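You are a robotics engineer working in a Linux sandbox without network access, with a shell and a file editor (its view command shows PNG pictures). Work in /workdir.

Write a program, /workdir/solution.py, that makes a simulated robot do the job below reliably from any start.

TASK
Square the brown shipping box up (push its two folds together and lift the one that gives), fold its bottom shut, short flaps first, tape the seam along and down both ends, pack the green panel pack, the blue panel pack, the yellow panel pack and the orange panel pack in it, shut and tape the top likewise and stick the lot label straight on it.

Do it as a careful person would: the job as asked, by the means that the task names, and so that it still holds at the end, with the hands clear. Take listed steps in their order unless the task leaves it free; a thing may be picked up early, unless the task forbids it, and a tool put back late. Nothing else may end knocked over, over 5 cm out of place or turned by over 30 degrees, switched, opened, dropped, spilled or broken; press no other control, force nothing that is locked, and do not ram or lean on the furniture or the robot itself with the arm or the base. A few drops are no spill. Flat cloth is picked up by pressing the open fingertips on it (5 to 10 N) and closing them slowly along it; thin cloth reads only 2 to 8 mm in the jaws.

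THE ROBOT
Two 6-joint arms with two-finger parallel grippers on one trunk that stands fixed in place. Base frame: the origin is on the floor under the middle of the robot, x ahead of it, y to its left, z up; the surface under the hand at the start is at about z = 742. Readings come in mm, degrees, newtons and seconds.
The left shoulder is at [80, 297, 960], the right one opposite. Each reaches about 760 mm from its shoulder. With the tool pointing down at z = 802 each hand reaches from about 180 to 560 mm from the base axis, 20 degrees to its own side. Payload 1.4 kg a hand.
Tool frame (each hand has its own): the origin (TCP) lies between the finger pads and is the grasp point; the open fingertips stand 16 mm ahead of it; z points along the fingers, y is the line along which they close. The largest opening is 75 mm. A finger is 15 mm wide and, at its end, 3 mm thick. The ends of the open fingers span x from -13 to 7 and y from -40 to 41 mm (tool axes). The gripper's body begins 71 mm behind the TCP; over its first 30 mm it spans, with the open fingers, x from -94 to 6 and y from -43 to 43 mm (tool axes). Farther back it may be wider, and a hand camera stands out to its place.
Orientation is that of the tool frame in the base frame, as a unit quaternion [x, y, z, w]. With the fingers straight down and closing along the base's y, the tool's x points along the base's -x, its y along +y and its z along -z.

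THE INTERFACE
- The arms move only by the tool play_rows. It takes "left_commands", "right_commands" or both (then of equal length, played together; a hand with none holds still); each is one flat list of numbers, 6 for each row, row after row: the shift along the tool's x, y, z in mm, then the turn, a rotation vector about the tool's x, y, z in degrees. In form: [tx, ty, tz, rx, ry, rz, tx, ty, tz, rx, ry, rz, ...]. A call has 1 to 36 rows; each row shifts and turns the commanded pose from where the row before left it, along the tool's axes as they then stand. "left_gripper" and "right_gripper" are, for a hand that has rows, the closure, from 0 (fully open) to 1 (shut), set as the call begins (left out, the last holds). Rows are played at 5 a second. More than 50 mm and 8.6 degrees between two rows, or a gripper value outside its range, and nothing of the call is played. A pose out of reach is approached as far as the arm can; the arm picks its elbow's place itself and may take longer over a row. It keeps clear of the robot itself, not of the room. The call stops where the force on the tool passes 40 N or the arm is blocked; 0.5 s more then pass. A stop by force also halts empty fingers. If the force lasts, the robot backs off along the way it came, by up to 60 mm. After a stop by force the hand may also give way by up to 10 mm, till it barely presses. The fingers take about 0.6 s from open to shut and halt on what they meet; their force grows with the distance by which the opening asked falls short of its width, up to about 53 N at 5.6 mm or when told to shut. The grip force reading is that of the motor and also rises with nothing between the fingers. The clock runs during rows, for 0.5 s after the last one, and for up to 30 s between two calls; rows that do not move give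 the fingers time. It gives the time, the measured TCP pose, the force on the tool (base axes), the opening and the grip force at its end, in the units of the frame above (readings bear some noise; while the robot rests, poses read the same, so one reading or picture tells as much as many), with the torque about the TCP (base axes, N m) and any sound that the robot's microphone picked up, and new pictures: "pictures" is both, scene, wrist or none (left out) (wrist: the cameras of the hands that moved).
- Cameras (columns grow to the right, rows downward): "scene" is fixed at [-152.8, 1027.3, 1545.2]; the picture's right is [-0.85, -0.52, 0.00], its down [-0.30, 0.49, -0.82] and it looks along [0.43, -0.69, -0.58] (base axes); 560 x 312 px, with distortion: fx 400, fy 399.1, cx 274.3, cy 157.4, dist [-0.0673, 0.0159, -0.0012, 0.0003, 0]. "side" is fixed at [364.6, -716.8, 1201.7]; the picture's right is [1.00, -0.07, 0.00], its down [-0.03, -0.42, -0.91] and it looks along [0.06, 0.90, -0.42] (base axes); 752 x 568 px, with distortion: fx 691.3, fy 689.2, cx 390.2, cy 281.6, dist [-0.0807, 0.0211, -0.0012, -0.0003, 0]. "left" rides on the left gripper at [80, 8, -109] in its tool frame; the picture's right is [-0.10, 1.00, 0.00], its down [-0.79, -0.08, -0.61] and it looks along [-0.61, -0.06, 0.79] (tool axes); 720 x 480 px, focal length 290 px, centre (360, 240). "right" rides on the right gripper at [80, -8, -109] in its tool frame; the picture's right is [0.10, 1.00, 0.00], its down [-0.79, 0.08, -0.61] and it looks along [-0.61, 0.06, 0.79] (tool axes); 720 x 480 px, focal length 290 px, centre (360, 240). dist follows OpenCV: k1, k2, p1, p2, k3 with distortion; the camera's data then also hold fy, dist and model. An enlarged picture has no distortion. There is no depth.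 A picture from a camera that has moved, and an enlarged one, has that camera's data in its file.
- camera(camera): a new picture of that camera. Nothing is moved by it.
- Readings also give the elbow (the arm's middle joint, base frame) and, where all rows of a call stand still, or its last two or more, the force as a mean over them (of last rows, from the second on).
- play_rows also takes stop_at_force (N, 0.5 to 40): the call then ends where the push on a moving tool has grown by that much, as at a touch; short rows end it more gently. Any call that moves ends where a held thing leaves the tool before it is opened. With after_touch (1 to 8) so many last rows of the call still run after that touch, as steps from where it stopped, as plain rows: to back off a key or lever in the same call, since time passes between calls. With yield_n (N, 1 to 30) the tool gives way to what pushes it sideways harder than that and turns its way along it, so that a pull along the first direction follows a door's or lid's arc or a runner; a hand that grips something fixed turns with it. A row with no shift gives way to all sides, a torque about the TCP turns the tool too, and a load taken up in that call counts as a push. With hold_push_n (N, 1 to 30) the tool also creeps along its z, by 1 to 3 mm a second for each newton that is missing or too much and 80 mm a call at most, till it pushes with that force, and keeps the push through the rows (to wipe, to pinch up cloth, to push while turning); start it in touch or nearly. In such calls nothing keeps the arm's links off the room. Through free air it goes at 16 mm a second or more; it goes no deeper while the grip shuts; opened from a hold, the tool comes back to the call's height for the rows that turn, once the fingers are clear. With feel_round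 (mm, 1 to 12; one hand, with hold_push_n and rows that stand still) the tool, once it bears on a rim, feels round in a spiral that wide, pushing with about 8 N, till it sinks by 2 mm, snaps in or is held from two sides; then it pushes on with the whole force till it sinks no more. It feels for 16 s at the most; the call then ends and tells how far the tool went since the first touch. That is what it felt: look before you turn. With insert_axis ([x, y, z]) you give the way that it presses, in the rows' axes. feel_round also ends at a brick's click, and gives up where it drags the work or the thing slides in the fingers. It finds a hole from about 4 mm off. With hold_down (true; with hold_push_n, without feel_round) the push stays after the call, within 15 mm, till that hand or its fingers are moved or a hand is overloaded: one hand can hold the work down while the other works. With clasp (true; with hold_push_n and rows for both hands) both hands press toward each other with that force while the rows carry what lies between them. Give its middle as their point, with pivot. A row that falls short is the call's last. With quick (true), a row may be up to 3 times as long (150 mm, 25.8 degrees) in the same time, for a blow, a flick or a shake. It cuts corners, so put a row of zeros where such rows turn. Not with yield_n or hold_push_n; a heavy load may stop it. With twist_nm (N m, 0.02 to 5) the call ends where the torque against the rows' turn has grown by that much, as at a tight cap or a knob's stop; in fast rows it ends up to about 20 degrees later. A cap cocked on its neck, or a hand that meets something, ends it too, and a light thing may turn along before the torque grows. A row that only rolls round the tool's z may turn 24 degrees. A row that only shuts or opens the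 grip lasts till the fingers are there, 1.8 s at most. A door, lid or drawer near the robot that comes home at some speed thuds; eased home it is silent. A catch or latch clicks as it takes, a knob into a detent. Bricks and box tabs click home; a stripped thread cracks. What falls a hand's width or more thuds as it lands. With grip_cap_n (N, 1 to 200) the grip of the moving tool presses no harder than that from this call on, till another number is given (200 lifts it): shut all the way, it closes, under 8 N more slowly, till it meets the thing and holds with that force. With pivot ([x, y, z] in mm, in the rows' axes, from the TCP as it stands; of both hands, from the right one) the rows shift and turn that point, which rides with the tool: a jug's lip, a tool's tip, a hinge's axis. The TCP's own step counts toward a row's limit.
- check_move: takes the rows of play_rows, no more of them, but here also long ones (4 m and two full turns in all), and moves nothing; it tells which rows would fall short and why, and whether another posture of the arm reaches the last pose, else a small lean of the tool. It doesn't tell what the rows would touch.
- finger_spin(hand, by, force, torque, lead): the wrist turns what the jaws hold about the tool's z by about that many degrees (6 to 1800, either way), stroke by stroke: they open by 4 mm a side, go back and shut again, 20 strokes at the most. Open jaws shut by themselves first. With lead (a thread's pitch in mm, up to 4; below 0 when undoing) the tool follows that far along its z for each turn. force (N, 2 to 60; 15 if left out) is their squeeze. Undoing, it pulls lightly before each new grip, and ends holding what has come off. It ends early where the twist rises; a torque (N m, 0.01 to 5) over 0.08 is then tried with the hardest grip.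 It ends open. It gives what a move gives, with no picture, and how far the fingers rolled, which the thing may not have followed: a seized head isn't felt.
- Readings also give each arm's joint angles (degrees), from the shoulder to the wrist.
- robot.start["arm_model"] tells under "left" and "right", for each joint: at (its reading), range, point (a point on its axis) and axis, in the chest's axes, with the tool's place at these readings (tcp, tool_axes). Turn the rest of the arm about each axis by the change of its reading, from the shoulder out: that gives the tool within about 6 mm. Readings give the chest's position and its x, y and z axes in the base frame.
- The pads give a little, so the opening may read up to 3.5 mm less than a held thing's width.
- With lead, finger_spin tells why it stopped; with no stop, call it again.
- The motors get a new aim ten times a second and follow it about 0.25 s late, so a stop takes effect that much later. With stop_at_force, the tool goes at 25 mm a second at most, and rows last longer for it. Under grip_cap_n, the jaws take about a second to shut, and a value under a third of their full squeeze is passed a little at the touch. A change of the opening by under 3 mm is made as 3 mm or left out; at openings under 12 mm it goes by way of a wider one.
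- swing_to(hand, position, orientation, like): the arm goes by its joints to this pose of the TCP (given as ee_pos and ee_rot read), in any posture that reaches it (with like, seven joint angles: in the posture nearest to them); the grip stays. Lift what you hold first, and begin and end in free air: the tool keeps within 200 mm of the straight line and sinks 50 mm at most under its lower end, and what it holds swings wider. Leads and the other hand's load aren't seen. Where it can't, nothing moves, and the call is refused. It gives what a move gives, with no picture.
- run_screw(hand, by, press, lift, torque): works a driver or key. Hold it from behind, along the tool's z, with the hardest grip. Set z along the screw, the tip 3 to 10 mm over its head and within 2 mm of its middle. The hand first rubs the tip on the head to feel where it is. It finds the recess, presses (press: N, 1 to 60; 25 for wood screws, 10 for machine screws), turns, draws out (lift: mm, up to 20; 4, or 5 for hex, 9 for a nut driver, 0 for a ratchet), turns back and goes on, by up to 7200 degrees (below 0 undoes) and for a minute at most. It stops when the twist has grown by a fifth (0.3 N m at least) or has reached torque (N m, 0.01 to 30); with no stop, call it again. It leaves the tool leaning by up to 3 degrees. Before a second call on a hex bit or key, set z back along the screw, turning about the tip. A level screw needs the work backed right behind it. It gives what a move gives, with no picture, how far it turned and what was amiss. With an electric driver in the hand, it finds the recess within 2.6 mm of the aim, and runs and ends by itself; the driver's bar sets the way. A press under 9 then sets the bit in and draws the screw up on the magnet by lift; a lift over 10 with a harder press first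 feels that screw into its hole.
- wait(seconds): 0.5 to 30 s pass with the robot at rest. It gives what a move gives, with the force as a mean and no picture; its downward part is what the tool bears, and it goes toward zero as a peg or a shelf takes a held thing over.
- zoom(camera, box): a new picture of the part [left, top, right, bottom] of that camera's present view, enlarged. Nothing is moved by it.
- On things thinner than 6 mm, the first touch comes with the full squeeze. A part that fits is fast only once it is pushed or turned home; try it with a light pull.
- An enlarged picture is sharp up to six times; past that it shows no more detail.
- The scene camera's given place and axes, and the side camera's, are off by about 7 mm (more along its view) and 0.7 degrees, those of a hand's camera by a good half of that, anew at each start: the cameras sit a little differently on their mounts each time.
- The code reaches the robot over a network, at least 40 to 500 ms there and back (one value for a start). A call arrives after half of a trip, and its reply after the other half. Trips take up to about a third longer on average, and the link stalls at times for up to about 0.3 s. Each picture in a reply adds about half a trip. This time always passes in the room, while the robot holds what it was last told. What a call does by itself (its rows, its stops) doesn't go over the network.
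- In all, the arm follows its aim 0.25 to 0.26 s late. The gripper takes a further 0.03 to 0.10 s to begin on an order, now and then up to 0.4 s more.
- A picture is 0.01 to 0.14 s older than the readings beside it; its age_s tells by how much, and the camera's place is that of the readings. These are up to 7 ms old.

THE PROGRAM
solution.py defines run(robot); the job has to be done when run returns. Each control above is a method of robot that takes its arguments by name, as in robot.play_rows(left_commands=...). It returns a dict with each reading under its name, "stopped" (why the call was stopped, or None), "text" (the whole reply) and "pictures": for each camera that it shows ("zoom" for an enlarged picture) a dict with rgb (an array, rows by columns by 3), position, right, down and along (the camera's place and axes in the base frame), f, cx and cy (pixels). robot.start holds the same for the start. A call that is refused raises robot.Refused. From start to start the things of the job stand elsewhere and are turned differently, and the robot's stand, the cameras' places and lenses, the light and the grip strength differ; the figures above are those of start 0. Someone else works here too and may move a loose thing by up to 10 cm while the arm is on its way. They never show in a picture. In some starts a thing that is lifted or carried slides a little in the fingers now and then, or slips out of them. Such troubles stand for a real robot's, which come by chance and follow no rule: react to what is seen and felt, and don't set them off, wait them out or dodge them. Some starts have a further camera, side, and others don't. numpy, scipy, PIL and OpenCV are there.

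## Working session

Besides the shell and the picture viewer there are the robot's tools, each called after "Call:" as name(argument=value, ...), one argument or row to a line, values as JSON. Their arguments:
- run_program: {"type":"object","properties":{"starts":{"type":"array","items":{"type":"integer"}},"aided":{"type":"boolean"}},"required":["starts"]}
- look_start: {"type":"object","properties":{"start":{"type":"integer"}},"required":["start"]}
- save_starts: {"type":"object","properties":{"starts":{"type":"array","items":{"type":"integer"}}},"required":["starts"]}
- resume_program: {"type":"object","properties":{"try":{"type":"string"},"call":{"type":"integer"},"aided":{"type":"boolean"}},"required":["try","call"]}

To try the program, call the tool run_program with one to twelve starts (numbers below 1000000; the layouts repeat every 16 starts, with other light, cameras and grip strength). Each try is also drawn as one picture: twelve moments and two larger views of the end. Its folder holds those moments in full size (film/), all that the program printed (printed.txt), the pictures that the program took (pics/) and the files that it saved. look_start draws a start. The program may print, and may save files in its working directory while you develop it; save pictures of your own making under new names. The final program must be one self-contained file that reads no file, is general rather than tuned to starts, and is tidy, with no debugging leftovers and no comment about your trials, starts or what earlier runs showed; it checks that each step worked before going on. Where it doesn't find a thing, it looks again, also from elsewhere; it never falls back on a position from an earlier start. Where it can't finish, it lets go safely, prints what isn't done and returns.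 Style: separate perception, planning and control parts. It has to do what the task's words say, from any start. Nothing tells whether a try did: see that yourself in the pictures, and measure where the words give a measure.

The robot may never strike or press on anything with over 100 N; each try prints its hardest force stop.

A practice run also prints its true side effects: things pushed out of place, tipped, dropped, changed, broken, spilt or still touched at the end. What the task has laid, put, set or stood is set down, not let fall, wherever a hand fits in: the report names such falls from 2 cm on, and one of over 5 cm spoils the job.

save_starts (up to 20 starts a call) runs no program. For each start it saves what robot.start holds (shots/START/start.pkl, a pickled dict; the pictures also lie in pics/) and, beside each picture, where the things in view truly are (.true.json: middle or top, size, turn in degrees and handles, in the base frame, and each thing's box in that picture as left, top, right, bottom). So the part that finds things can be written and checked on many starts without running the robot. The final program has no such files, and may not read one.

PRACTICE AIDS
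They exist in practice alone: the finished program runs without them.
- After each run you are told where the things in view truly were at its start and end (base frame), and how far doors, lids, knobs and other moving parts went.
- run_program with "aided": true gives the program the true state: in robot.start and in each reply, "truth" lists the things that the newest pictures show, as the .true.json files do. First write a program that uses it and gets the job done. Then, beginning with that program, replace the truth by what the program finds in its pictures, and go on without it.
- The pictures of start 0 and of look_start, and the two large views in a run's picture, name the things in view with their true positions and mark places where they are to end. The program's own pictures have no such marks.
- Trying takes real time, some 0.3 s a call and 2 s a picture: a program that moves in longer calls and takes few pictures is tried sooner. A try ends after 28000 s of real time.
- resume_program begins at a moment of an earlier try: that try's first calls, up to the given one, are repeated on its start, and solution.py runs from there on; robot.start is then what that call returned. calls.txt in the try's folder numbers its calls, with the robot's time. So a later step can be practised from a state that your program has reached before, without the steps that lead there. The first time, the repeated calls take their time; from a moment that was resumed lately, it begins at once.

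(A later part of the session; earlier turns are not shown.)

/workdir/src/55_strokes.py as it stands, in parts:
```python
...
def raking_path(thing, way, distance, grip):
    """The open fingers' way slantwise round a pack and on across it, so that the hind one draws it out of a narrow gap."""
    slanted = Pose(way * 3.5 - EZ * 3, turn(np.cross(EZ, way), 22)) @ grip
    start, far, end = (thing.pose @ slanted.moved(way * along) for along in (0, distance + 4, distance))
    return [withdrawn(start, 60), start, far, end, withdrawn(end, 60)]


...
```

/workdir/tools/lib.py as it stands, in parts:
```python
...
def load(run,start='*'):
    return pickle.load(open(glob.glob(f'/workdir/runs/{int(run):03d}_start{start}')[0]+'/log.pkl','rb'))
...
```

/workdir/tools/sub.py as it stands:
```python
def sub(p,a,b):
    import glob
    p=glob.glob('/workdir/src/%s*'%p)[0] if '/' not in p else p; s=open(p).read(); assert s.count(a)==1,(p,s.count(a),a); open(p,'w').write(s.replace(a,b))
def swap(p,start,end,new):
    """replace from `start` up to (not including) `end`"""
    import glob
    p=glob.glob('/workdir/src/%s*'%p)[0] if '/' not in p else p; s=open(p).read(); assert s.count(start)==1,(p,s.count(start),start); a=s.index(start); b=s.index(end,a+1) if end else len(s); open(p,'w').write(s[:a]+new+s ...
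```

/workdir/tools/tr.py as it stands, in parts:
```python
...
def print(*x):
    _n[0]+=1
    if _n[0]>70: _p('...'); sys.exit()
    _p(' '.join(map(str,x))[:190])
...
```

```bash
cd /workdir; python3 tools/tr.py 127 243 308 345 -a -h -t blue | cut -c1-330; python3 tools/tr.py 127 227 328 352 -a -h -t blue | cut -c1-330
```

```text
308 834s put_in>move_pack>free_pack    blue(224,236,760)y-90 t0
       see blue [221.7 235.4 780.7] 89.6 [] share 0.98 doubt 1.28 | need grip the blue panel pack -0.18
309 837s go>travel>grip L  l[242,233,892] F[2,0,1] w57.4 
310 841s take>go>travel L  l[224,228,851] F[2,-1,0] w57.4 
311 843s take_pack>take>look L  l[224,228,851] F[1,-1,0] w57.4 
312 843s move_pack>take_pack>take    
       see blue [222.  236.5 780.6] 89.9 [] share 1.0 doubt 1.17
313 847s move_pack>take_pack>take L  l[226,231,815] F[0,0,1] w57.4 
314 848s take_pack>take>settle L  l[225,231,814] F[-2,-1,0] w57.4 
315 849s take_pack>take>settle L  l[223,231,815] F[0,1,-1] w57.4 
316 852s take_pack>take>shift L  l[225,231,785] F[0,0,1] w57.4  left hand out of reach, approached as far as the arm can:row 5 (row 5: the arm would meet the robot's body; short by 3.0 mm an
       PRINT Trying again: a move was out of reach.
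317 854s recover LR  l[224,230,830] F[0,0,-1] w57.4 r[238,-364,1019] F[0,1,0] w74.7 
       need grip the blue panel pack -0.29
318 856s go>travel>resync    
319 862s take>go>travel L  l[223,233,852] F[0,0,0] w57.4 
320 863s take_pack>take>look L  l[224,233,852] F[-1,0,0] w57.4 
321 863s move_pack>take_pack>take    
       see blue [221.  234.9 780.8] 89.4 [] share 1.0 doubt 1.18
322 867s move_pack>take_pack>take L  l[219,231,816] F[0,1,1] w57.4 
323 869s take_pack>take>settle L  l[219,231,813] F[0,0,0] w57.4 
324 870s take_pack>take>settle L  l[220,230,812] F[0,0,-1] w57.4 
325 871s take_pack>take>shift L  l[220,229,811] F[1,2,1] w57.4  left hand out of reach, approached as far as the arm can:row 1 (row 1: the arm would meet the robot's body; short by 5.0 mm an
       PRINT Trying again: a move was out of reach.
326 874s recover LR  l[220,231,860] F[0,0,-1] w57.4 r[237,-366,1020] F[1,1,0] w74.7 
       need grip the blue panel pack -1.03
327 875s go>travel>resync    
328 883s take>go>travel L  l[225,233,852] F[1,0,1] w57.4 
329 884s take_pack>take>look L  l[225,233,852] F[1,1,0] w57.4 
330 884s move_pack>take_pack>take    
       see blue [221.6 236.7 780.7] 89.8 [] share 1.0 doubt 1.21
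331 888s move_pack>take_pack>take L  l[224,235,815] F[0,0,0] w57.4 
332 890s take_pack>take>shift L  l[224,236,777] F[0,-1,2] w57.4 
333 891s take_pack>take>settle L  l[224,234,776] F[0,1,0] w57.4 
334 892s take_pack>take>settle L  l[223,234,775] F[-1,-1,1] w57.4 
335 896s take_pack>take>grip L  l[224,233,775] F[0,1,0] w45.3 blue(225,236,760)y-90 t0
336 897s take>check_load>look L  l[224,233,775] F[0,0,1] w45.3 
337 897s take_pack>take>check_load    
       load True [-4.2  0.1 -5.9]
338 900s move_pack>take_pack>take L  l[222,234,829] F[0,-1,-3] w45.3 blue(222,236,814)y-90 t0
       need put the blue panel pack aside 20.0
339 902s set_down>go>travel L  l[240,236,827] F[-1,0,-1] w45.3 blue(243,240,813)y-108 t1
340 904s set_down>check_load>look L  l[240,237,827] F[0,0,-2] w45.3 
341 904s move_pack>set_down>check_load    
       load True [-4.1  0.1 -6.1]
342 907s put_in>move_pack>set_down L  l[240,238,781] F[0,0,0] w45.3 blue(243,240,768)y-108 t1
343 909s put_in>move_pack>set_down L  l[242,238,774] F[0,-1,0] w45.3 blue(243,240,760)y-108 t1
344 910s let_lie>release>shift L  l[241,237,773] F[0,1,1] w45.3 
345 912s let_lie>release>grip L  l[241,238,773] F[0,-1,1] w58.3 blue(243,240,760)y-108 t0
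328 693s move_pack>free_pack>settle L  l[228,235,820] F[-1,0,1] w60.4 blue(208,236,760)y-90 t0
329 698s put_in>move_pack>free_pack L  l[250,234,817] F[2,-1,-1] w60.4 blue(223,236,760)y-89 t0
       need look at the work 20.0
330 703s face>go>travel L  l[244,233,884] F[0,0,1] w75.0 
331 704s move_pack>free_pack>look L  l[244,233,884] F[0,-1,1] w75.0 
332 704s put_in>move_pack>free_pack    
       see blue [221.1 237.5 780.4] 90.9 [] share 0.97 doubt 1.25 | need grip the blue panel pack -1.0
333 705s go>travel>grip L  l[244,233,883] F[0,0,0] w58.0 
334 709s take>go>travel L  l[218,232,850] F[1,-1,1] w58.0 
335 710s take_pack>take>look L  l[218,232,850] F[1,0,0] w58.0 
336 710s move_pack>take_pack>take    
       see blue [220.2 235.8 780.6] 90.8 [] share 1.0 doubt 1.19
337 713s move_pack>take_pack>take L  l[216,232,822] F[0,1,1] w58.0  left hand out of reach, approached as far as the arm can:row 4 (row 4: the arm would meet the robot's body; short by 8.0 m
       PRINT Trying again: a move was out of reach.
338 715s recover LR  l[214,234,869] F[0,0,0] w58.0 r[238,-354,1019] F[1,0,-1] w75.0 
339 716s go>travel>resync    
340 718s free_pack>go>travel L  l[243,236,821] F[-2,0,0] w61.0 
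341 718s move_pack>free_pack>look L  l[243,236,821] F[-1,-1,2] w61.0 
342 718s put_in>move_pack>free_pack    
       see blue [219.1 235.8 780.4] 91.0 [] share 1.0 doubt 1.01
343 720s move_pack>free_pack>settle L  l[241,237,821] F[-3,-1,0] w61.0 
344 721s move_pack>free_pack>settle L  l[242,236,821] F[2,0,-1] w61.0 
345 725s put_in>move_pack>free_pack L  l[269,236,819] F[-1,0,0] w61.0 blue(237,236,760)y-89 t0
       need look at the work 20.0
346 728s face>go>travel L  l[262,229,883] F[-1,1,0] w75.0 
347 729s move_pack>free_pack>look L  l[262,229,883] F[0,0,0] w75.0 
348 729s put_in>move_pack>free_pack    
       see blue [234.3 236.3 780.4] 91.1 [] share 0.94 doubt 1.27 | need grip the blue panel pack 12.31
349 733s take>go>travel L  l[232,232,850] F[3,-1,-1] w58.0 
350 734s take_pack>take>look L  l[233,232,850] F[0,0,0] w58.0 
351 734s move_pack>take_pack>take    
       see blue [233.8 235.7 780.6] 91.2 [] share 1.0 doubt 1.17
352 737s move_pack>take_pack>take L  l[232,232,814] F[0,0,1] w65.0 
```

```bash
cd /workdir && python3 tools/tr.py 127 227 388 425 -h -t yellow | cut -c1-250; cat > /tmp/g.py <<'EOF'
exec(open('tools/lib.py').read())
for s in (243,227,259,263,252):
    L=load(127,s); was=None
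    for e in L:
        t=e['truth'].get('label feeder')
        if t and (t['centre'],t['yaw'])!=was: was=(t['centre'],t['yaw']); print(s,e['n'],e['where'][-3:],was,e.get('left_force'))
EOF
python3 /tmp/g.py
```

```text
388 786s pack>put_in L  l[361,-47,829] F[2,-1,-1] w45.5 yellow(233,-403,761)y-106 t1
395 795s pack>put_in    
       STEP 8 pack the yellow panel pack | need grip the yellow panel pack 9.94
397 799s take>go>travel R  r[230,-408,852] F[1,1,1] w58.0 yellow(224,-407,760)y-102 t0
398 800s take_pack>take>look R  r[230,-408,852] F[1,0,0] w58.0 yellow(184,-434,760)y-101 t0
399 800s put_in>take_pack>take    
       see yellow [ 178.9 -433.5  779.9] 78.3 [] share 1.0 doubt 1.18 | PRINT Trying again: there is no room or reach to grip the yellow panel pack.
404 809s put_in>move_pack>free_pack    
       see yellow [ 178.  -433.8  780. ] 79.0 [] share 1.0 doubt 1.03
407 816s put_in>move_pack>free_pack R  r[191,-404,805] F[0,1,0] w0.0 yellow(179,-459,760)y-101 t0
411 823s put_in>move_pack>free_pack    
       see yellow [ 175.  -458.4  779.9] 78.9 [] share 0.74 doubt 1.33 | need grip the yellow panel pack 0.51
415 828s move_pack>take_pack>take    
       see yellow [ 175.  -458.8  779.8] 78.5 [] share 1.0 doubt 1.17
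421 837s take_pack>take>grip R  r[172,-465,775] F[0,0,-1] w45.5 yellow(178,-458,760)y-101 t0
423 838s take_pack>take>check_load    
       load True [ 4.4  0.2 -3.9]
424 840s move_pack>take_pack>take R  r[171,-465,828] F[0,1,-2] w45.5 yellow(176,-466,810)y-102 t44
       need put the yellow panel pack aside 20.0
425 843s set_down>go>travel R  r[257,-420,832] F[1,0,-1] w45.5 yellow(262,-425,815)y-77 t44
243 2 ['survey', 'calibrate', 'travel'] ([433.0, 251.0, 777.0], -85.0) [0.5, -0.6, 1.0]
243 93 ['square', 'raise_fold'] ([435.0, 253.0, 777.0], -83.0) [-0.6, -0.5, 0.6]
227 0 ['__init__'] ([433.0, 251.0, 777.0], -85.0) [0.3, -1.0, 0.3]
227 93 ['square', 'raise_fold'] ([435.0, 253.0, 777.0], -83.0) [0.0, -0.6, -0.1]
259 0 ['__init__'] ([433.0, 251.0, 777.0], -85.0) [-0.6, -0.3, -0.2]
259 93 ['square', 'raise_fold'] ([434.0, 252.0, 777.0], -84.0) [-1.5, -0.2, 0.2]
259 581 ['lay_label', 'peel_label', 'grip'] ([435.0, 252.0, 777.0], -84.0) [-2.0, -0.7, 0.0]
263 1 ['survey', 'calibrate', 'travel'] ([529.0, 224.0, 777.0], -74.0) [-3.9, -2.4, -0.7]
263 667 ['lay_label', 'peel_label'] ([529.0, 224.0, 777.0], -73.0) [-0.7, 0.4, -0.4]
252 0 ['__init__'] ([533.0, 380.0, 777.0], -100.0) [-0.1, 1.4, 0.5]
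252 617 ['lay_label', 'peel_label', 'grip'] ([532.0, 380.0, 777.0], -100.0) [0.2, 0.2, 0.9]
```

```bash
cd /workdir && grep -n "distance + " src/55_strokes.py; python3 - <<'EOF'
exec(open('tools/sub.py').read())
s=open('src/55_strokes.py').read()
if '(0, distance + 4, distance)' in s: sub('55','(0, distance + 4, distance)','(0, distance + 20, distance)')
EOF
grep -n "def raking_path" -A6 src/55_strokes.py; ls /tmp/f.py && python3 /tmp/f.py | grep "rake\|^3 \|^2 \|^6 "; ls runs/127*/log.pkl; python3 tools/tr.py 127 259 @7 -h -t blue | cut -c1-170 | head -24
```

```text
293:    start, far, end = (thing.pose @ slanted.moved(way * along) for along in (0, distance + 4, distance))
290:def raking_path(thing, way, distance, grip):
291-    """The open fingers' way slantwise round a pack and on across it, so that the hind one draws it out of a narrow gap."""
292-    slanted = Pose(way * 3.5 - EZ * 3, turn(np.cross(EZ, way), 22)) @ grip
293-    start, far, end = (thing.pose @ slanted.moved(way * along) for along in (0, distance + 20, distance))
294-    return [withdrawn(start, 60), start, far, end, withdrawn(end, 60)]
295-
296-
/tmp/f.py
3 flat blue own [205.9 237.1] 90 -16 -> 5 [30.  -0.1  0. ] rake 1 14 0.5s
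3 standing blue own [205.9 237.1] 90 -16 -> 5 [30.  -0.1  0. ] rake 1 14 0.5s
2 tube yellow moved [ 357.  -229.2] 168 -24 -> -4 [ -6.4 -29.3   0. ] rake -8 6 1.0s
2 tube orange moved [ 521.8 -279.3] 19 -6 -> 8 [  9.8 -28.4   0. ] rake 4 10 0.4s
3 tube green moved [288.9 177. ] -1 -4 -> 13 [ -0.7 -30.    0. ] push 16 13 0.5s
3 standing green moved [235.   94.3] -1 -13 -> 4 [ 1.3 60.   0. ] push 13 4 0.7s
3 standing green moved [265.7  65.8] -1 -16 -> 8 [ 2. 90.  0.] push 17 8 0.7s
6 tube blue moved [290.6 163.6] 157 -17 -> 10 [23.5 55.2  0. ] push 6 20 0.5s
6 tube blue moved [399.9 157.2] 157 -9 -> 3 [11.8 27.6  0. ] rake -1 19 1.6s
9 flat green moved [312.1 354.3] 1 -3 -> 7 [  0.3 -30.    0. ] rake 3 11 0.5s
runs/127_start227/log.pkl
runs/127_start243/log.pkl
runs/127_start247/log.pkl
runs/127_start249/log.pkl
runs/127_start250/log.pkl
runs/127_start251/log.pkl
runs/127_start252/log.pkl
runs/127_start253/log.pkl
runs/127_start254/log.pkl
runs/127_start259/log.pkl
runs/127_start260/log.pkl
runs/127_start263/log.pkl
323 665s pack>put_in    blue(208,236,760)y-90 t0
       STEP 7 pack the blue panel pack
326 673s put_in>move_pack>free_pack    
       see blue [205.2 238.1 779.8] 90.3 [] share 1.0 doubt 1.06
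329 680s put_in>move_pack>free_pack L  l[257,233,819] F[0,0,0] w60.5 blue(224,236,760)y-91 t0
332 683s put_in>move_pack>free_pack    
       see blue [221.8 236.5 780.3] 89.2 [] share 0.97 doubt 1.26 | need grip the blue panel pack -0.07
336 688s move_pack>take_pack>take    
       see blue [221.5 236.5 780. ] 88.9 [] share 1.0 doubt 1.16
342 698s take_pack>take>grip L  l[223,230,776] F[2,-1,0] w45.3 blue(223,236,760)y-91 t0
344 698s take_pack>take>check_load    
       load True [-5.2  0.2 -5.2]
345 701s move_pack>take_pack>take L  l[221,233,832] F[2,0,-2] w45.3 blue(221,238,815)y-91 t0
       need put the blue panel pack aside 20.0
346 702s set_down>go>travel L  l[258,236,831] F[1,-1,0] w45.3 blue(258,241,815)y-107 t0
347 703s set_down>check_load>look L  l[258,236,831] F[-1,0,-1] w45.3 blue(258,241,815)y-107 t1
348 703s move_pack>set_down>check_load    
       load True [-5.   0.3 -5.4]
349 705s put_in>move_pack>set_down L  l[262,237,784] F[0,0,1] w45.3 blue(262,241,769)y-107 t1
350 706s put_in>move_pack>set_down L  l[261,236,775] F[-1,1,0] w45.3 blue(262,242,760)y-107 t1
351 707s let_lie>release>shift L  l[261,236,775] F[0,1,2] w45.3 blue(262,242,760)y-107 t0
355 710s move_pack>set_down>let_lie    
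       see blue [259.5 242.2 780. ] 72.8 [] share 1.0 doubt 1.08 | need grip the blue panel pack 20.0
358 712s put_in>take_pack>take    
```

```bash
cd /workdir && ./build.py final && cp solution.py final_v3.py && rm -rf old/src_v3 && cp -r src old/src_v3; wc -l solution.py; head -32 solution.py; python3 -m pyflakes solution.py 2>&1 | head; grep -n -i "truth\|pickle\|open(\|debug\|TODO\|trial\|layout\|start [0-9]" solution.py | head; grep -n "print(" solution.py; awk 'length>150' solution.py | wc -l; python3 - <<'EOF'
import ast,re
s=open('/workdir/solution.py').read(); t=ast.parse(s)
names=[n.name for n in ast.walk(t) if isinstance(n,(ast.FunctionDef,ast.ClassDef))]+[x.id for n in t.body if isinstance(n,ast.Assign) for x in ast.walk(n) if isinstance(x,ast.Name) and isinstance(x.ctx,ast.Store)]
print('unused:',[n for n in set(names) if len(re.findall(r'\b'+n+r'\b',s))<2])
EOF
```

```text
2802 solution.py
"""Erects a shipping box, tapes its bottom, packs four panel packs in it, tapes its top and labels it.

Perception calibrates the arms from the hand cameras' pictures and fits each thing's shape to its coloured outline.
Planning lays out the fingers' strokes and chooses places, grips and routes that are in reach and clear.
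Control plays these with the soft joints' give allowed for, checks each step, and tries again after a setback.
"""

import itertools
import re
from functools import cached_property, lru_cache, partial

import cv2
import numpy as np
from scipy.ndimage import map_coordinates
from scipy.spatial.distance import cdist
from scipy.spatial.transform import Rotation

# ======================================================================================
# Geometry (mm and degrees, base frame)
# ======================================================================================

EX, EY, EZ = np.eye(3)
HANDS = ('left', 'right')
SIDE = {'left': 1, 'right': -1}
OTHER = {'left': 'right', 'right': 'left'}
TABLE_Z = 740.0
MAT_Z = 742.0


class Failure(Exception):
    """A step cannot be completed."""

python3.13: No module named pyflakes
1513:def footprint(pose, size, centre=(0, 0, 0)):
1642:        lying = footprint(goal, *sleeve().bulk[0])
1649:        room = [self.swept(motions + rolls), footprint(tube, *sleeve(90).bulk[0])]
1651:            passed = np.vstack([footprint(flat.blend(goal, part), *sleeve().bulk[0]) for part in (.35, .7, 1)])
1673:            lying = footprint(goal, *sleeve(90).bulk[0])
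2051:                print('Trying again: %s.' % setback)
2796:        print('The box is packed, taped and labelled.')
2798:        print('Stopped because %s. Not done: %s.' % (failure, '; '.join(name for name, _ in steps)))
2802:            print('The hands could not be cleared because %s.' % failure)
2
unused: ['__matmul__']
```

Call:
run_program(
  starts=[275,255,256,257,258,261,262,264,265,266,267,268],
)

```text
start 275: the program ran to its end; ended at 1226 s after 533 calls; force stops 0; side effects: none; picture: runs/128_start275/film.png
truly, at the start (base frame, mm): brown shipping box middle [343.0, -61.0, 744.0], turned -76.0 degrees; green panel pack middle [283.0, 133.0, 760.0], turned -1.0 degrees; brown shipping box inside top [299.0, -72.0, 820.0], turned -76.0 degrees; blue panel pack middle [208.0, 236.0, 760.0], turned -90.0 degrees; yellow panel pack middle [233.0, -403.0, 761.0], turned -106.0 degrees; orange panel pack middle [482.0, -419.0, 760.0], turned -102.0 degrees; lot label middle [395.0, 248.0, 815.0], turned -85.0 degrees; brown shipping box back wall middle [379.0, -207.0, 753.0], turned to 178.0 degrees (shut 90.0, open 0.0); brown shipping box back bottom flap middle [293.0, -228.0, 753.0], turned to 0.0 degrees (shut 90.0, open 0.0); brown shipping box right wall middle [388.0, -241.0, 746.0], turned to 2.0 degrees (shut 90.0, open 0.0); brown shipping box right bottom flap middle [305.0, -261.0, 746.0], turned to -0.0 degrees (shut 90.0, open 0.0); brown shipping box back top flap middle [465.0, -185.0, 753.0], turned to 0.0 degrees (shut 90.0, open 0.0); brown shipping box left wall middle [334.0, -27.0, 750.0], turned to 2.0 degrees (shut 90.0, open 0.0); brown shipping box front bottom flap middle [256.0, -83.0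, 744.0], turned to 0.0 degrees (shut 90.0, open 0.0); brown shipping box left top flap middle [416.0, -7.0, 750.0], turned to 0.0 degrees (shut 90.0, open 0.0); label feeder middle [433.0, 251.0, 777.0], turned -85.0 degrees
truly, at the end (base frame, mm): brown shipping box middle [452.0, -1.0, 794.0], turned -49.0 degrees; green panel pack middle [414.0, -29.0, 767.0], turned -47.0 degrees; brown shipping box inside top [395.0, -52.0, 750.0], turned -49.0 degrees; blue panel pack middle [370.0, -72.0, 768.0], turned -49.0 degrees; yellow panel pack middle [410.0, -20.0, 808.0], turned -48.0 degrees; orange panel pack middle [364.0, -64.0, 808.0], turned 131.0 degrees; lot label middle [374.0, -78.0, 847.0], turned -139.0 degrees; label feeder middle [434.0, 252.0, 777.0], turned -84.0 degrees; red tape gun middle [307.0, -572.0, 769.0], turned 1.0 degrees; brown shipping box back top flap middle [370.0, -82.0, 845.0], turned to 90.3 degrees (shut 90.0, open 0.0); brown shipping box back wall middle [341.0, -107.0, 794.0], turned to 92.6 degrees (shut 90.0, open 0.0); brown shipping box right wall middle [471.0, -138.0, 794.0], turned to 87.4 degrees (shut 90.0, open 0.0); brown shipping box left wall middle [322.0, 30.0, 794.0], turned to 87.4 degrees (shut 90.0, open 0.0); brown shipping box back bottom flap middle [370.0, -82.0, 744.0], turned to 90.0 degrees (shut 90.0, open 0.0); brown shipping box left top flap middle [349.0, 2.0, 841.0], turned to 89.9 degrees (shut 90.0, open 0.0); brown shipping box front top flap middle [423.0, -26.0, 845.0], turned to 90.0 degrees (shut 90.0, open 0.0)
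truly, parts that move: brown shipping box back wall turns from 90 (shut) to 0 (open) degrees: 178 at the start, 45 to 178 on the way, 92.6 at the end; brown shipping box back bottom flap turns from 90 (shut) to 0 (open) degrees: 0 at the start, 0 to 90.3 on the way, 90 at the end; brown shipping box right wall turns from 90 (shut) to 0 (open) degrees: 2 at the start, 2 to 135 on the way, 87.4 at the end; brown shipping box right bottom flap turns from 90 (shut) to 0 (open) degrees: -0 at the start, -0 to 169.9 on the way, 89.7 at the end; brown shipping box back top flap turns from 90 (shut) to 0 (open) degrees: 0 at the start, -1.2 to 90.4 on the way, 90.3 at the end; brown shipping box left wall turns from 90 (shut) to 0 (open) degrees: 2 at the start, 2 to 135 on the way, 87.4 at the end; brown shipping box front bottom flap turns from 90 (shut) to 0 (open) degrees: 0 at the start, 0 to 90.4 on the way, 90 at the end; brown shipping box left top flap turns from 90 (shut) to 0 (open) degrees: 0 at the start, -1.2 to 98.4 on the way, 89.9 at the end
Trying again: a move was stopped in row 7 (right hand): the held thing left the tool.
The box is packed, taped and labelled.

start 255: the program ran to its end; ended at 1113 s after 498 calls; force stops 0; side effects: none; picture: runs/128_start255/film.png
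truly, at the start (base frame, mm): brown shipping box middle [482.0, 4.0, 744.0], turned -103.0 degrees; green panel pack middle [311.0, 184.0, 761.0], turned -165.0 degrees; brown shipping box inside top [438.0, 14.0, 820.0], turned -103.0 degrees; blue panel pack middle [280.0, 266.0, 760.0], turned 12.0 degrees; yellow panel pack middle [301.0, -319.0, 760.0], turned -15.0 degrees; orange panel pack middle [608.0, -293.0, 760.0], turned 13.0 degrees; lot label middle [381.0, 371.0, 815.0], turned -75.0 degrees; brown shipping box back bottom flap middle [361.0, -122.0, 753.0], turned to 0.0 degrees (shut 90.0, open 0.0); brown shipping box right bottom flap middle [357.0, -157.0, 746.0], turned to -0.0 degrees (shut 90.0, open 0.0); brown shipping box left bottom flap middle [407.0, 57.0, 750.0], turned to 0.0 degrees (shut 90.0, open 0.0); label feeder middle [417.0, 381.0, 777.0], turned -75.0 degrees; brown shipping box back wall middle [447.0, -142.0, 753.0], turned to 178.0 degrees (shut 90.0, open 0.0); brown shipping box right wall middle [439.0, -177.0, 746.0], turned to 2.0 degrees (shut 90.0, open 0.0); brown shipping box front bottom flap middle [395.0, 24.0, 744.0], turned to 0.0 degrees (shut 90.0, open 0.0); brown shipping box left wall middle [490.0, 38.0, 750.0], turned to 2.0 degrees (shut 90.0, open 0.0); brown shipping box back top flap middle [534.0, -163.0, 753.0], turned to 0.0 degrees (shut 90.0, open 0.0)
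truly, at the end (base frame, mm): brown shipping box middle [451.0, 18.0, 794.0], turned -50.0 degrees; green panel pack middle [414.0, -7.0, 768.0], turned 129.0 degrees; brown shipping box inside top [393.0, -32.0, 750.0], turned -50.0 degrees; blue panel pack middle [371.0, -50.0, 767.0], turned -48.0 degrees; yellow panel pack middle [411.0, 1.0, 808.0], turned 131.0 degrees; orange panel pack middle [362.0, -42.0, 808.0], turned -50.0 degrees; lot label middle [423.0, -11.0, 847.0], turned -140.0 degrees; label feeder middle [417.0, 381.0, 777.0], turned -75.0 degrees; red tape gun middle [433.0, -436.0, 769.0], turned -1.0 degrees; brown shipping box back wall middle [338.0, -86.0, 794.0], turned to 92.6 degrees (shut 90.0, open 0.0); brown shipping box back top flap middle [367.0, -62.0, 845.0], turned to 90.2 degrees (shut 90.0, open 0.0); brown shipping box right top flap middle [441.0, -92.0, 840.0], turned to 92.5 degrees (shut 90.0, open 0.0); brown shipping box left wall middle [323.0, 51.0, 794.0], turned to 87.4 degrees (shut 90.0, open 0.0); brown shipping box left top flap middle [349.0, 23.0, 841.0], turned to 89.9 degrees (shut 90.0, open 0.0); brown shipping box right wall middle [467.0, -120.0, 794.0], turned to 87.4 degrees (shut 90.0, open 0.0); brown shipping box back bottom flap middle [367.0, -62.0, 744.0], turned to 90.0 degrees (shut 90.0, open 0.0)
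truly, parts that move: brown shipping box back bottom flap turns from 90 (shut) to 0 (open) degrees: 0 at the start, 0 to 90.4 on the way, 90 at the end; brown shipping box right bottom flap turns from 90 (shut) to 0 (open) degrees: -0 at the start, -0 to 169.7 on the way, 89.7 at the end; brown shipping box left bottom flap turns from 90 (shut) to 0 (open) degrees: 0 at the start, 0 to 169.9 on the way, 89.7 at the end; brown shipping box back wall turns from 90 (shut) to 0 (open) degrees: 178 at the start, 45 to 178 on the way, 92.6 at the end; brown shipping box right wall turns from 90 (shut) to 0 (open) degrees: 2 at the start, 2 to 135 on the way, 87.4 at the end; brown shipping box front bottom flap turns from 90 (shut) to 0 (open) degrees: 0 at the start, 0 to 90.4 on the way, 90 at the end; brown shipping box left wall turns from 90 (shut) to 0 (open) degrees: 2 at the start, 2 to 135 on the way, 87.4 at the end; brown shipping box back top flap turns from 90 (shut) to 0 (open) degrees: 0 at the start, -0.8 to 90.4 on the way, 90.2 at the end
The box is packed, taped and labelled.

start 256: the program ran to its end; ended at 1102 s after 502 calls; force stops 0; side effects: none; picture: runs/128_start256/film.png
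truly, at the start (base frame, mm): brown shipping box middle [430.0, 105.0, 744.0], turned -94.0 degrees; green panel pack middle [298.0, 418.0, 760.0], turned -43.0 degrees; brown shipping box inside top [385.0, 108.0, 820.0], turned -94.0 degrees; blue panel pack middle [335.0, 299.0, 760.0], turned 27.0 degrees; yellow panel pack middle [322.0, -218.0, 761.0], turned -16.0 degrees; orange panel pack middle [494.0, -202.0, 760.0], turned 10.0 degrees; lot label middle [397.0, 425.0, 815.0], turned -84.0 degrees; label feeder middle [434.0, 429.0, 777.0], turned -84.0 degrees; brown shipping box left bottom flap middle [348.0, 147.0, 750.0], turned to 0.0 degrees (shut 90.0, open 0.0); red tape gun middle [452.0, -332.0, 769.0], turned 6.0 degrees; brown shipping box left wall middle [433.0, 140.0, 750.0], turned to 2.0 degrees (shut 90.0, open 0.0); brown shipping box front bottom flap middle [341.0, 112.0, 744.0], turned to 0.0 degrees (shut 90.0, open 0.0); brown shipping box left top flap middle [517.0, 133.0, 750.0], turned to 0.0 degrees (shut 90.0, open 0.0); brown shipping box front top flap middle [518.0, 98.0, 744.0], turned to 0.0 degrees (shut 90.0, open 0.0); brown shipping box right bottom flap middle [331.0, -73.0, 746.0], turned to -0.0 degrees (shut 90.0, open 0.0); brown shipping box right wall middle [415.0, -80.0, 746.0], turned to 2.0 degrees (shut 90.0, open 0.0)
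truly, at the end (base frame, mm): brown shipping box middle [452.0, 66.0, 794.0], turned -48.0 degrees; green panel pack middle [422.0, 36.0, 769.0], turned 131.0 degrees; brown shipping box inside top [395.0, 14.0, 750.0], turned -48.0 degrees; blue panel pack middle [375.0, -6.0, 769.0], turned -49.0 degrees; orange panel pack middle [360.0, 6.0, 809.0], turned 133.0 degrees; lot label middle [429.0, 37.0, 847.0], turned -138.0 degrees; label feeder middle [435.0, 429.0, 777.0], turned -84.0 degrees; red tape gun middle [455.0, -333.0, 769.0], turned 7.0 degrees; brown shipping box left wall middle [323.0, 95.0, 794.0], turned to 87.4 degrees (shut 90.0, open 0.0); brown shipping box left top flap middle [349.0, 68.0, 841.0], turned to 90.0 degrees (shut 90.0, open 0.0); brown shipping box back wall middle [342.0, -41.0, 794.0], turned to 92.6 degrees (shut 90.0, open 0.0); brown shipping box back top flap middle [370.0, -16.0, 845.0], turned to 90.3 degrees (shut 90.0, open 0.0); brown shipping box front top flap middle [424.0, 40.0, 845.0], turned to 90.3 degrees (shut 90.0, open 0.0); brown shipping box right top flap middle [445.0, -44.0, 840.0], turned to 92.3 degrees (shut 90.0, open 0.0); brown shipping box left bottom flap middle [349.0, 68.0, 747.0], turned to 89.7 degrees (shut 90.0, open 0.0); brown shipping box right wall middle [471.0, -72.0, 794.0], turned to 87.4 degrees (shut 90.0, open 0.0)
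truly, parts that move: brown shipping box left bottom flap turns from 90 (shut) to 0 (open) degrees: 0 at the start, 0 to 170.2 on the way, 89.7 at the end; brown shipping box left wall turns from 90 (shut) to 0 (open) degrees: 2 at the start, 2 to 135 on the way, 87.4 at the end; brown shipping box front bottom flap turns from 90 (shut) to 0 (open) degrees: 0 at the start, -0.3 to 90.5 on the way, 90 at the end; brown shipping box left top flap turns from 90 (shut) to 0 (open) degrees: 0 at the start, 0 to 98.4 on the way, 90 at the end; brown shipping box front top flap turns from 90 (shut) to 0 (open) degrees: 0 at the start, -0.2 to 90.3 on the way, 90.3 at the end; brown shipping box right bottom flap turns from 90 (shut) to 0 (open) degrees: -0 at the start, -0 to 169 on the way, 89.7 at the end; brown shipping box right wall turns from 90 (shut) to 0 (open) degrees: 2 at the start, 2 to 135 on the way, 87.4 at the end; brown shipping box right top flap turns from 90 (shut) to 0 (open) degrees: -0 at the start, -0.1 to 169.5 on the way, 92.3 at the end
The box is packed, taped and labelled.

start 257: the program ran to its end; ended at 1123 s after 525 calls; force stops 0; side effects: none; picture: runs/128_start257/film.png
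truly, at the start (base frame, mm): brown shipping box middle [466.0, 70.0, 744.0], turned -109.0 degrees; green panel pack middle [342.0, 334.0, 760.0], turned -118.0 degrees; brown shipping box inside top [424.0, 84.0, 820.0], turned -109.0 degrees; blue panel pack middle [492.0, 295.0, 760.0], turned -14.0 degrees; yellow panel pack middle [259.0, -202.0, 761.0], turned 96.0 degrees; orange panel pack middle [400.0, -230.0, 760.0], turned 170.0 degrees; lot label middle [507.0, 411.0, 815.0], turned -90.0 degrees; brown shipping box back bottom flap middle [333.0, -43.0, 753.0], turned to 0.0 degrees (shut 90.0, open 0.0); brown shipping box right bottom flap middle [325.0, -77.0, 746.0], turned to -0.0 degrees (shut 90.0, open 0.0); brown shipping box back wall middle [417.0, -72.0, 753.0], turned to 178.0 degrees (shut 90.0, open 0.0); brown shipping box left bottom flap middle [398.0, 131.0, 750.0], turned to 0.0 degrees (shut 90.0, open 0.0); brown shipping box front bottom flap middle [382.0, 99.0, 744.0], turned to 0.0 degrees (shut 90.0, open 0.0); label feeder middle [545.0, 411.0, 777.0], turned -90.0 degrees; brown shipping box back top flap middle [501.0, -101.0, 753.0], turned to 0.0 degrees (shut 90.0, open 0.0); brown shipping box left wall middle [478.0, 103.0, 750.0], turned to 2.0 degrees (shut 90.0, open 0.0); brown shipping box front top flap middle [550.0, 40.0, 744.0], turned to 0.0 degrees (shut 90.0, open 0.0)
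truly, at the end (base frame, mm): brown shipping box middle [467.0, 38.0, 794.0], turned -48.0 degrees; green panel pack middle [431.0, 9.0, 767.0], turned 133.0 degrees; brown shipping box inside top [411.0, -14.0, 750.0], turned -48.0 degrees; blue panel pack middle [387.0, -34.0, 768.0], turned -48.0 degrees; yellow panel pack middle [428.0, 16.0, 808.0], turned -47.0 degrees; orange panel pack middle [379.0, -24.0, 808.0], turned -48.0 degrees; lot label middle [440.0, 10.0, 847.0], turned -138.0 degrees; red tape gun middle [426.0, -371.0, 769.0], turned -10.0 degrees; brown shipping box back wall middle [358.0, -70.0, 794.0], turned to 92.6 degrees (shut 90.0, open 0.0); brown shipping box left wall middle [337.0, 66.0, 794.0], turned to 87.4 degrees (shut 90.0, open 0.0); brown shipping box back top flap middle [387.0, -45.0, 845.0], turned to 90.2 degrees (shut 90.0, open 0.0); brown shipping box left top flap middle [364.0, 39.0, 841.0], turned to 89.9 degrees (shut 90.0, open 0.0); label feeder middle [544.0, 411.0, 777.0], turned -90.0 degrees; brown shipping box right top flap middle [461.0, -72.0, 840.0], turned to 91.9 degrees (shut 90.0, open 0.0); brown shipping box right wall middle [488.0, -99.0, 794.0], turned to 87.4 degrees (shut 90.0, open 0.0); brown shipping box front top flap middle [439.0, 12.0, 845.0], turned to 90.1 degrees (shut 90.0, open 0.0)
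truly, parts that move: brown shipping box back bottom flap turns from 90 (shut) to 0 (open) degrees: 0 at the start, 0 to 90.3 on the way, 90 at the end; brown shipping box right bottom flap turns from 90 (shut) to 0 (open) degrees: -0 at the start, -0 to 169.9 on the way, 89.7 at the end; brown shipping box back wall turns from 90 (shut) to 0 (open) degrees: 178 at the start, 45 to 178 on the way, 92.6 at the end; brown shipping box left bottom flap turns from 90 (shut) to 0 (open) degrees: 0 at the start, 0 to 169.9 on the way, 89.7 at the end; brown shipping box front bottom flap turns from 90 (shut) to 0 (open) degrees: 0 at the start, 0 to 90.4 on the way, 90 at the end; brown shipping box back top flap turns from 90 (shut) to 0 (open) degrees: 0 at the start, -0.8 to 90.4 on the way, 90.2 at the end; brown shipping box left wall turns from 90 (shut) to 0 (open) degrees: 2 at the start, 2 to 135 on the way, 87.4 at the end; brown shipping box front top flap turns from 90 (shut) to 0 (open) degrees: 0 at the start, 0 to 90.1 on the way, 90.1 at the end
Trying again: the tape gun has slid in the fingers.
The box is packed, taped and labelled.

start 258: the program ran to its end; ended at 1334 s after 579 calls; force stops 0; side effects: none; picture: runs/128_start258/film.png
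truly, at the start (base frame, mm): brown shipping box middle [399.0, 56.0, 744.0], turned -103.0 degrees; green panel pack middle [497.0, 432.0, 760.0], turned 100.0 degrees; brown shipping box inside top [356.0, 66.0, 820.0], turned -103.0 degrees; blue panel pack middle [545.0, 254.0, 761.0], turned -108.0 degrees; yellow panel pack middle [317.0, -274.0, 760.0], turned -14.0 degrees; orange panel pack middle [473.0, -274.0, 760.0], turned -161.0 degrees; lot label middle [390.0, 314.0, 815.0], turned -93.0 degrees; brown shipping box back wall middle [365.0, -91.0, 753.0], turned to 178.0 degrees (shut 90.0, open 0.0); brown shipping box back bottom flap middle [279.0, -70.0, 753.0], turned to 0.0 degrees (shut 90.0, open 0.0); brown shipping box right bottom flap middle [275.0, -106.0, 746.0], turned to -0.0 degrees (shut 90.0, open 0.0); brown shipping box right wall middle [357.0, -125.0, 746.0], turned to 2.0 degrees (shut 90.0, open 0.0); brown shipping box back top flap middle [452.0, -111.0, 753.0], turned to 0.0 degrees (shut 90.0, open 0.0); brown shipping box right top flap middle [440.0, -144.0, 746.0], turned to -0.0 degrees (shut 90.0, open 0.0); brown shipping box front bottom flap middle [312.0, 76.0, 744.0], turned to 0.0 degrees (shut 90.0, open 0.0); brown shipping box left bottom flap middle [324.0, 109.0, 750.0], turned to 0.0 degrees (shut 90.0, open 0.0); brown shipping box left wall middle [407.0, 90.0, 750.0], turned to 2.0 degrees (shut 90.0, open 0.0)
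truly, at the end (base frame, mm): brown shipping box middle [439.0, -5.0, 794.0], turned -50.0 degrees; brown shipping box inside top [381.0, -55.0, 750.0], turned -50.0 degrees; blue panel pack middle [357.0, -70.0, 768.0], turned 129.0 degrees; yellow panel pack middle [396.0, -21.0, 809.0], turned 130.0 degrees; orange panel pack middle [349.0, -65.0, 808.0], turned -50.0 degrees; lot label middle [412.0, -35.0, 847.0], turned -140.0 degrees; label feeder middle [428.0, 312.0, 777.0], turned -93.0 degrees; red tape gun middle [435.0, -411.0, 769.0], turned 2.0 degrees; brown shipping box back top flap middle [355.0, -85.0, 845.0], turned to 90.2 degrees (shut 90.0, open 0.0); brown shipping box back wall middle [326.0, -109.0, 794.0], turned to 92.6 degrees (shut 90.0, open 0.0); brown shipping box right top flap middle [429.0, -114.0, 839.0], turned to 92.7 degrees (shut 90.0, open 0.0); brown shipping box right wall middle [455.0, -143.0, 794.0], turned to 87.4 degrees (shut 90.0, open 0.0); brown shipping box back bottom flap middle [355.0, -85.0, 744.0], turned to 90.0 degrees (shut 90.0, open 0.0); brown shipping box left wall middle [310.0, 28.0, 794.0], turned to 87.4 degrees (shut 90.0, open 0.0); brown shipping box front top flap middle [410.0, -30.0, 845.0], turned to 90.0 degrees (shut 90.0, open 0.0); brown shipping box left top flap middle [336.0, 0.0, 841.0], turned to 89.9 degrees (shut 90.0, open 0.0)
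truly, parts that move: brown shipping box back wall turns from 90 (shut) to 0 (open) degrees: 178 at the start, 45 to 178 on the way, 92.6 at the end; brown shipping box back bottom flap turns from 90 (shut) to 0 (open) degrees: 0 at the start, 0 to 90.1 on the way, 90 at the end; brown shipping box right bottom flap turns from 90 (shut) to 0 (open) degrees: -0 at the start, -0 to 169.8 on the way, 89.7 at the end; brown shipping box right wall turns from 90 (shut) to 0 (open) degrees: 2 at the start, 2 to 135 on the way, 87.4 at the end; brown shipping box back top flap turns from 90 (shut) to 0 (open) degrees: 0 at the start, -1.9 to 90.4 on the way, 90.2 at the end; brown shipping box right top flap turns from 90 (shut) to 0 (open) degrees: -0 at the start, -0.5 to 170 on the way, 92.7 at the end; brown shipping box front bottom flap turns from 90 (shut) to 0 (open) degrees: 0 at the start, 0 to 90.4 on the way, 90 at the end; brown shipping box left bottom flap turns from 90 (shut) to 0 (open) degrees: 0 at the start, 0 to 169.6 on the way, 89.7 at the end
The box is packed, taped and labelled.

start 261: the program ran to its end; ended at 1083 s after 517 calls; force stops 1, the hardest at 40 N; side effects: none; picture: runs/128_start261/film.png
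truly, at the start (base frame, mm): brown shipping box middle [485.0, 28.0, 744.0], turned -90.0 degrees; green panel pack middle [349.0, 305.0, 760.0], turned 62.0 degrees; brown shipping box inside top [441.0, 28.0, 820.0], turned -90.0 degrees; blue panel pack middle [552.0, 241.0, 760.0], turned -32.0 degrees; yellow panel pack middle [434.0, -283.0, 761.0], turned 116.0 degrees; orange panel pack middle [535.0, -287.0, 760.0], turned 172.0 degrees; lot label middle [458.0, 355.0, 815.0], turned -66.0 degrees; brown shipping box left bottom flap middle [400.0, 63.0, 750.0], turned to 0.0 degrees (shut 90.0, open 0.0); brown shipping box back bottom flap middle [397.0, -122.0, 753.0], turned to 0.0 degrees (shut 90.0, open 0.0); brown shipping box right bottom flap middle [401.0, -157.0, 746.0], turned to -0.0 degrees (shut 90.0, open 0.0); brown shipping box front bottom flap middle [397.0, 28.0, 744.0], turned to 0.0 degrees (shut 90.0, open 0.0); brown shipping box left wall middle [485.0, 63.0, 750.0], turned to 2.0 degrees (shut 90.0, open 0.0); brown shipping box back wall middle [486.0, -122.0, 753.0], turned to 178.0 degrees (shut 90.0, open 0.0); brown shipping box right wall middle [486.0, -157.0, 746.0], turned to 2.0 degrees (shut 90.0, open 0.0); label feeder middle [493.0, 371.0, 777.0], turned -66.0 degrees; brown shipping box left top flap middle [570.0, 64.0, 750.0], turned to 0.0 degrees (shut 90.0, open 0.0)
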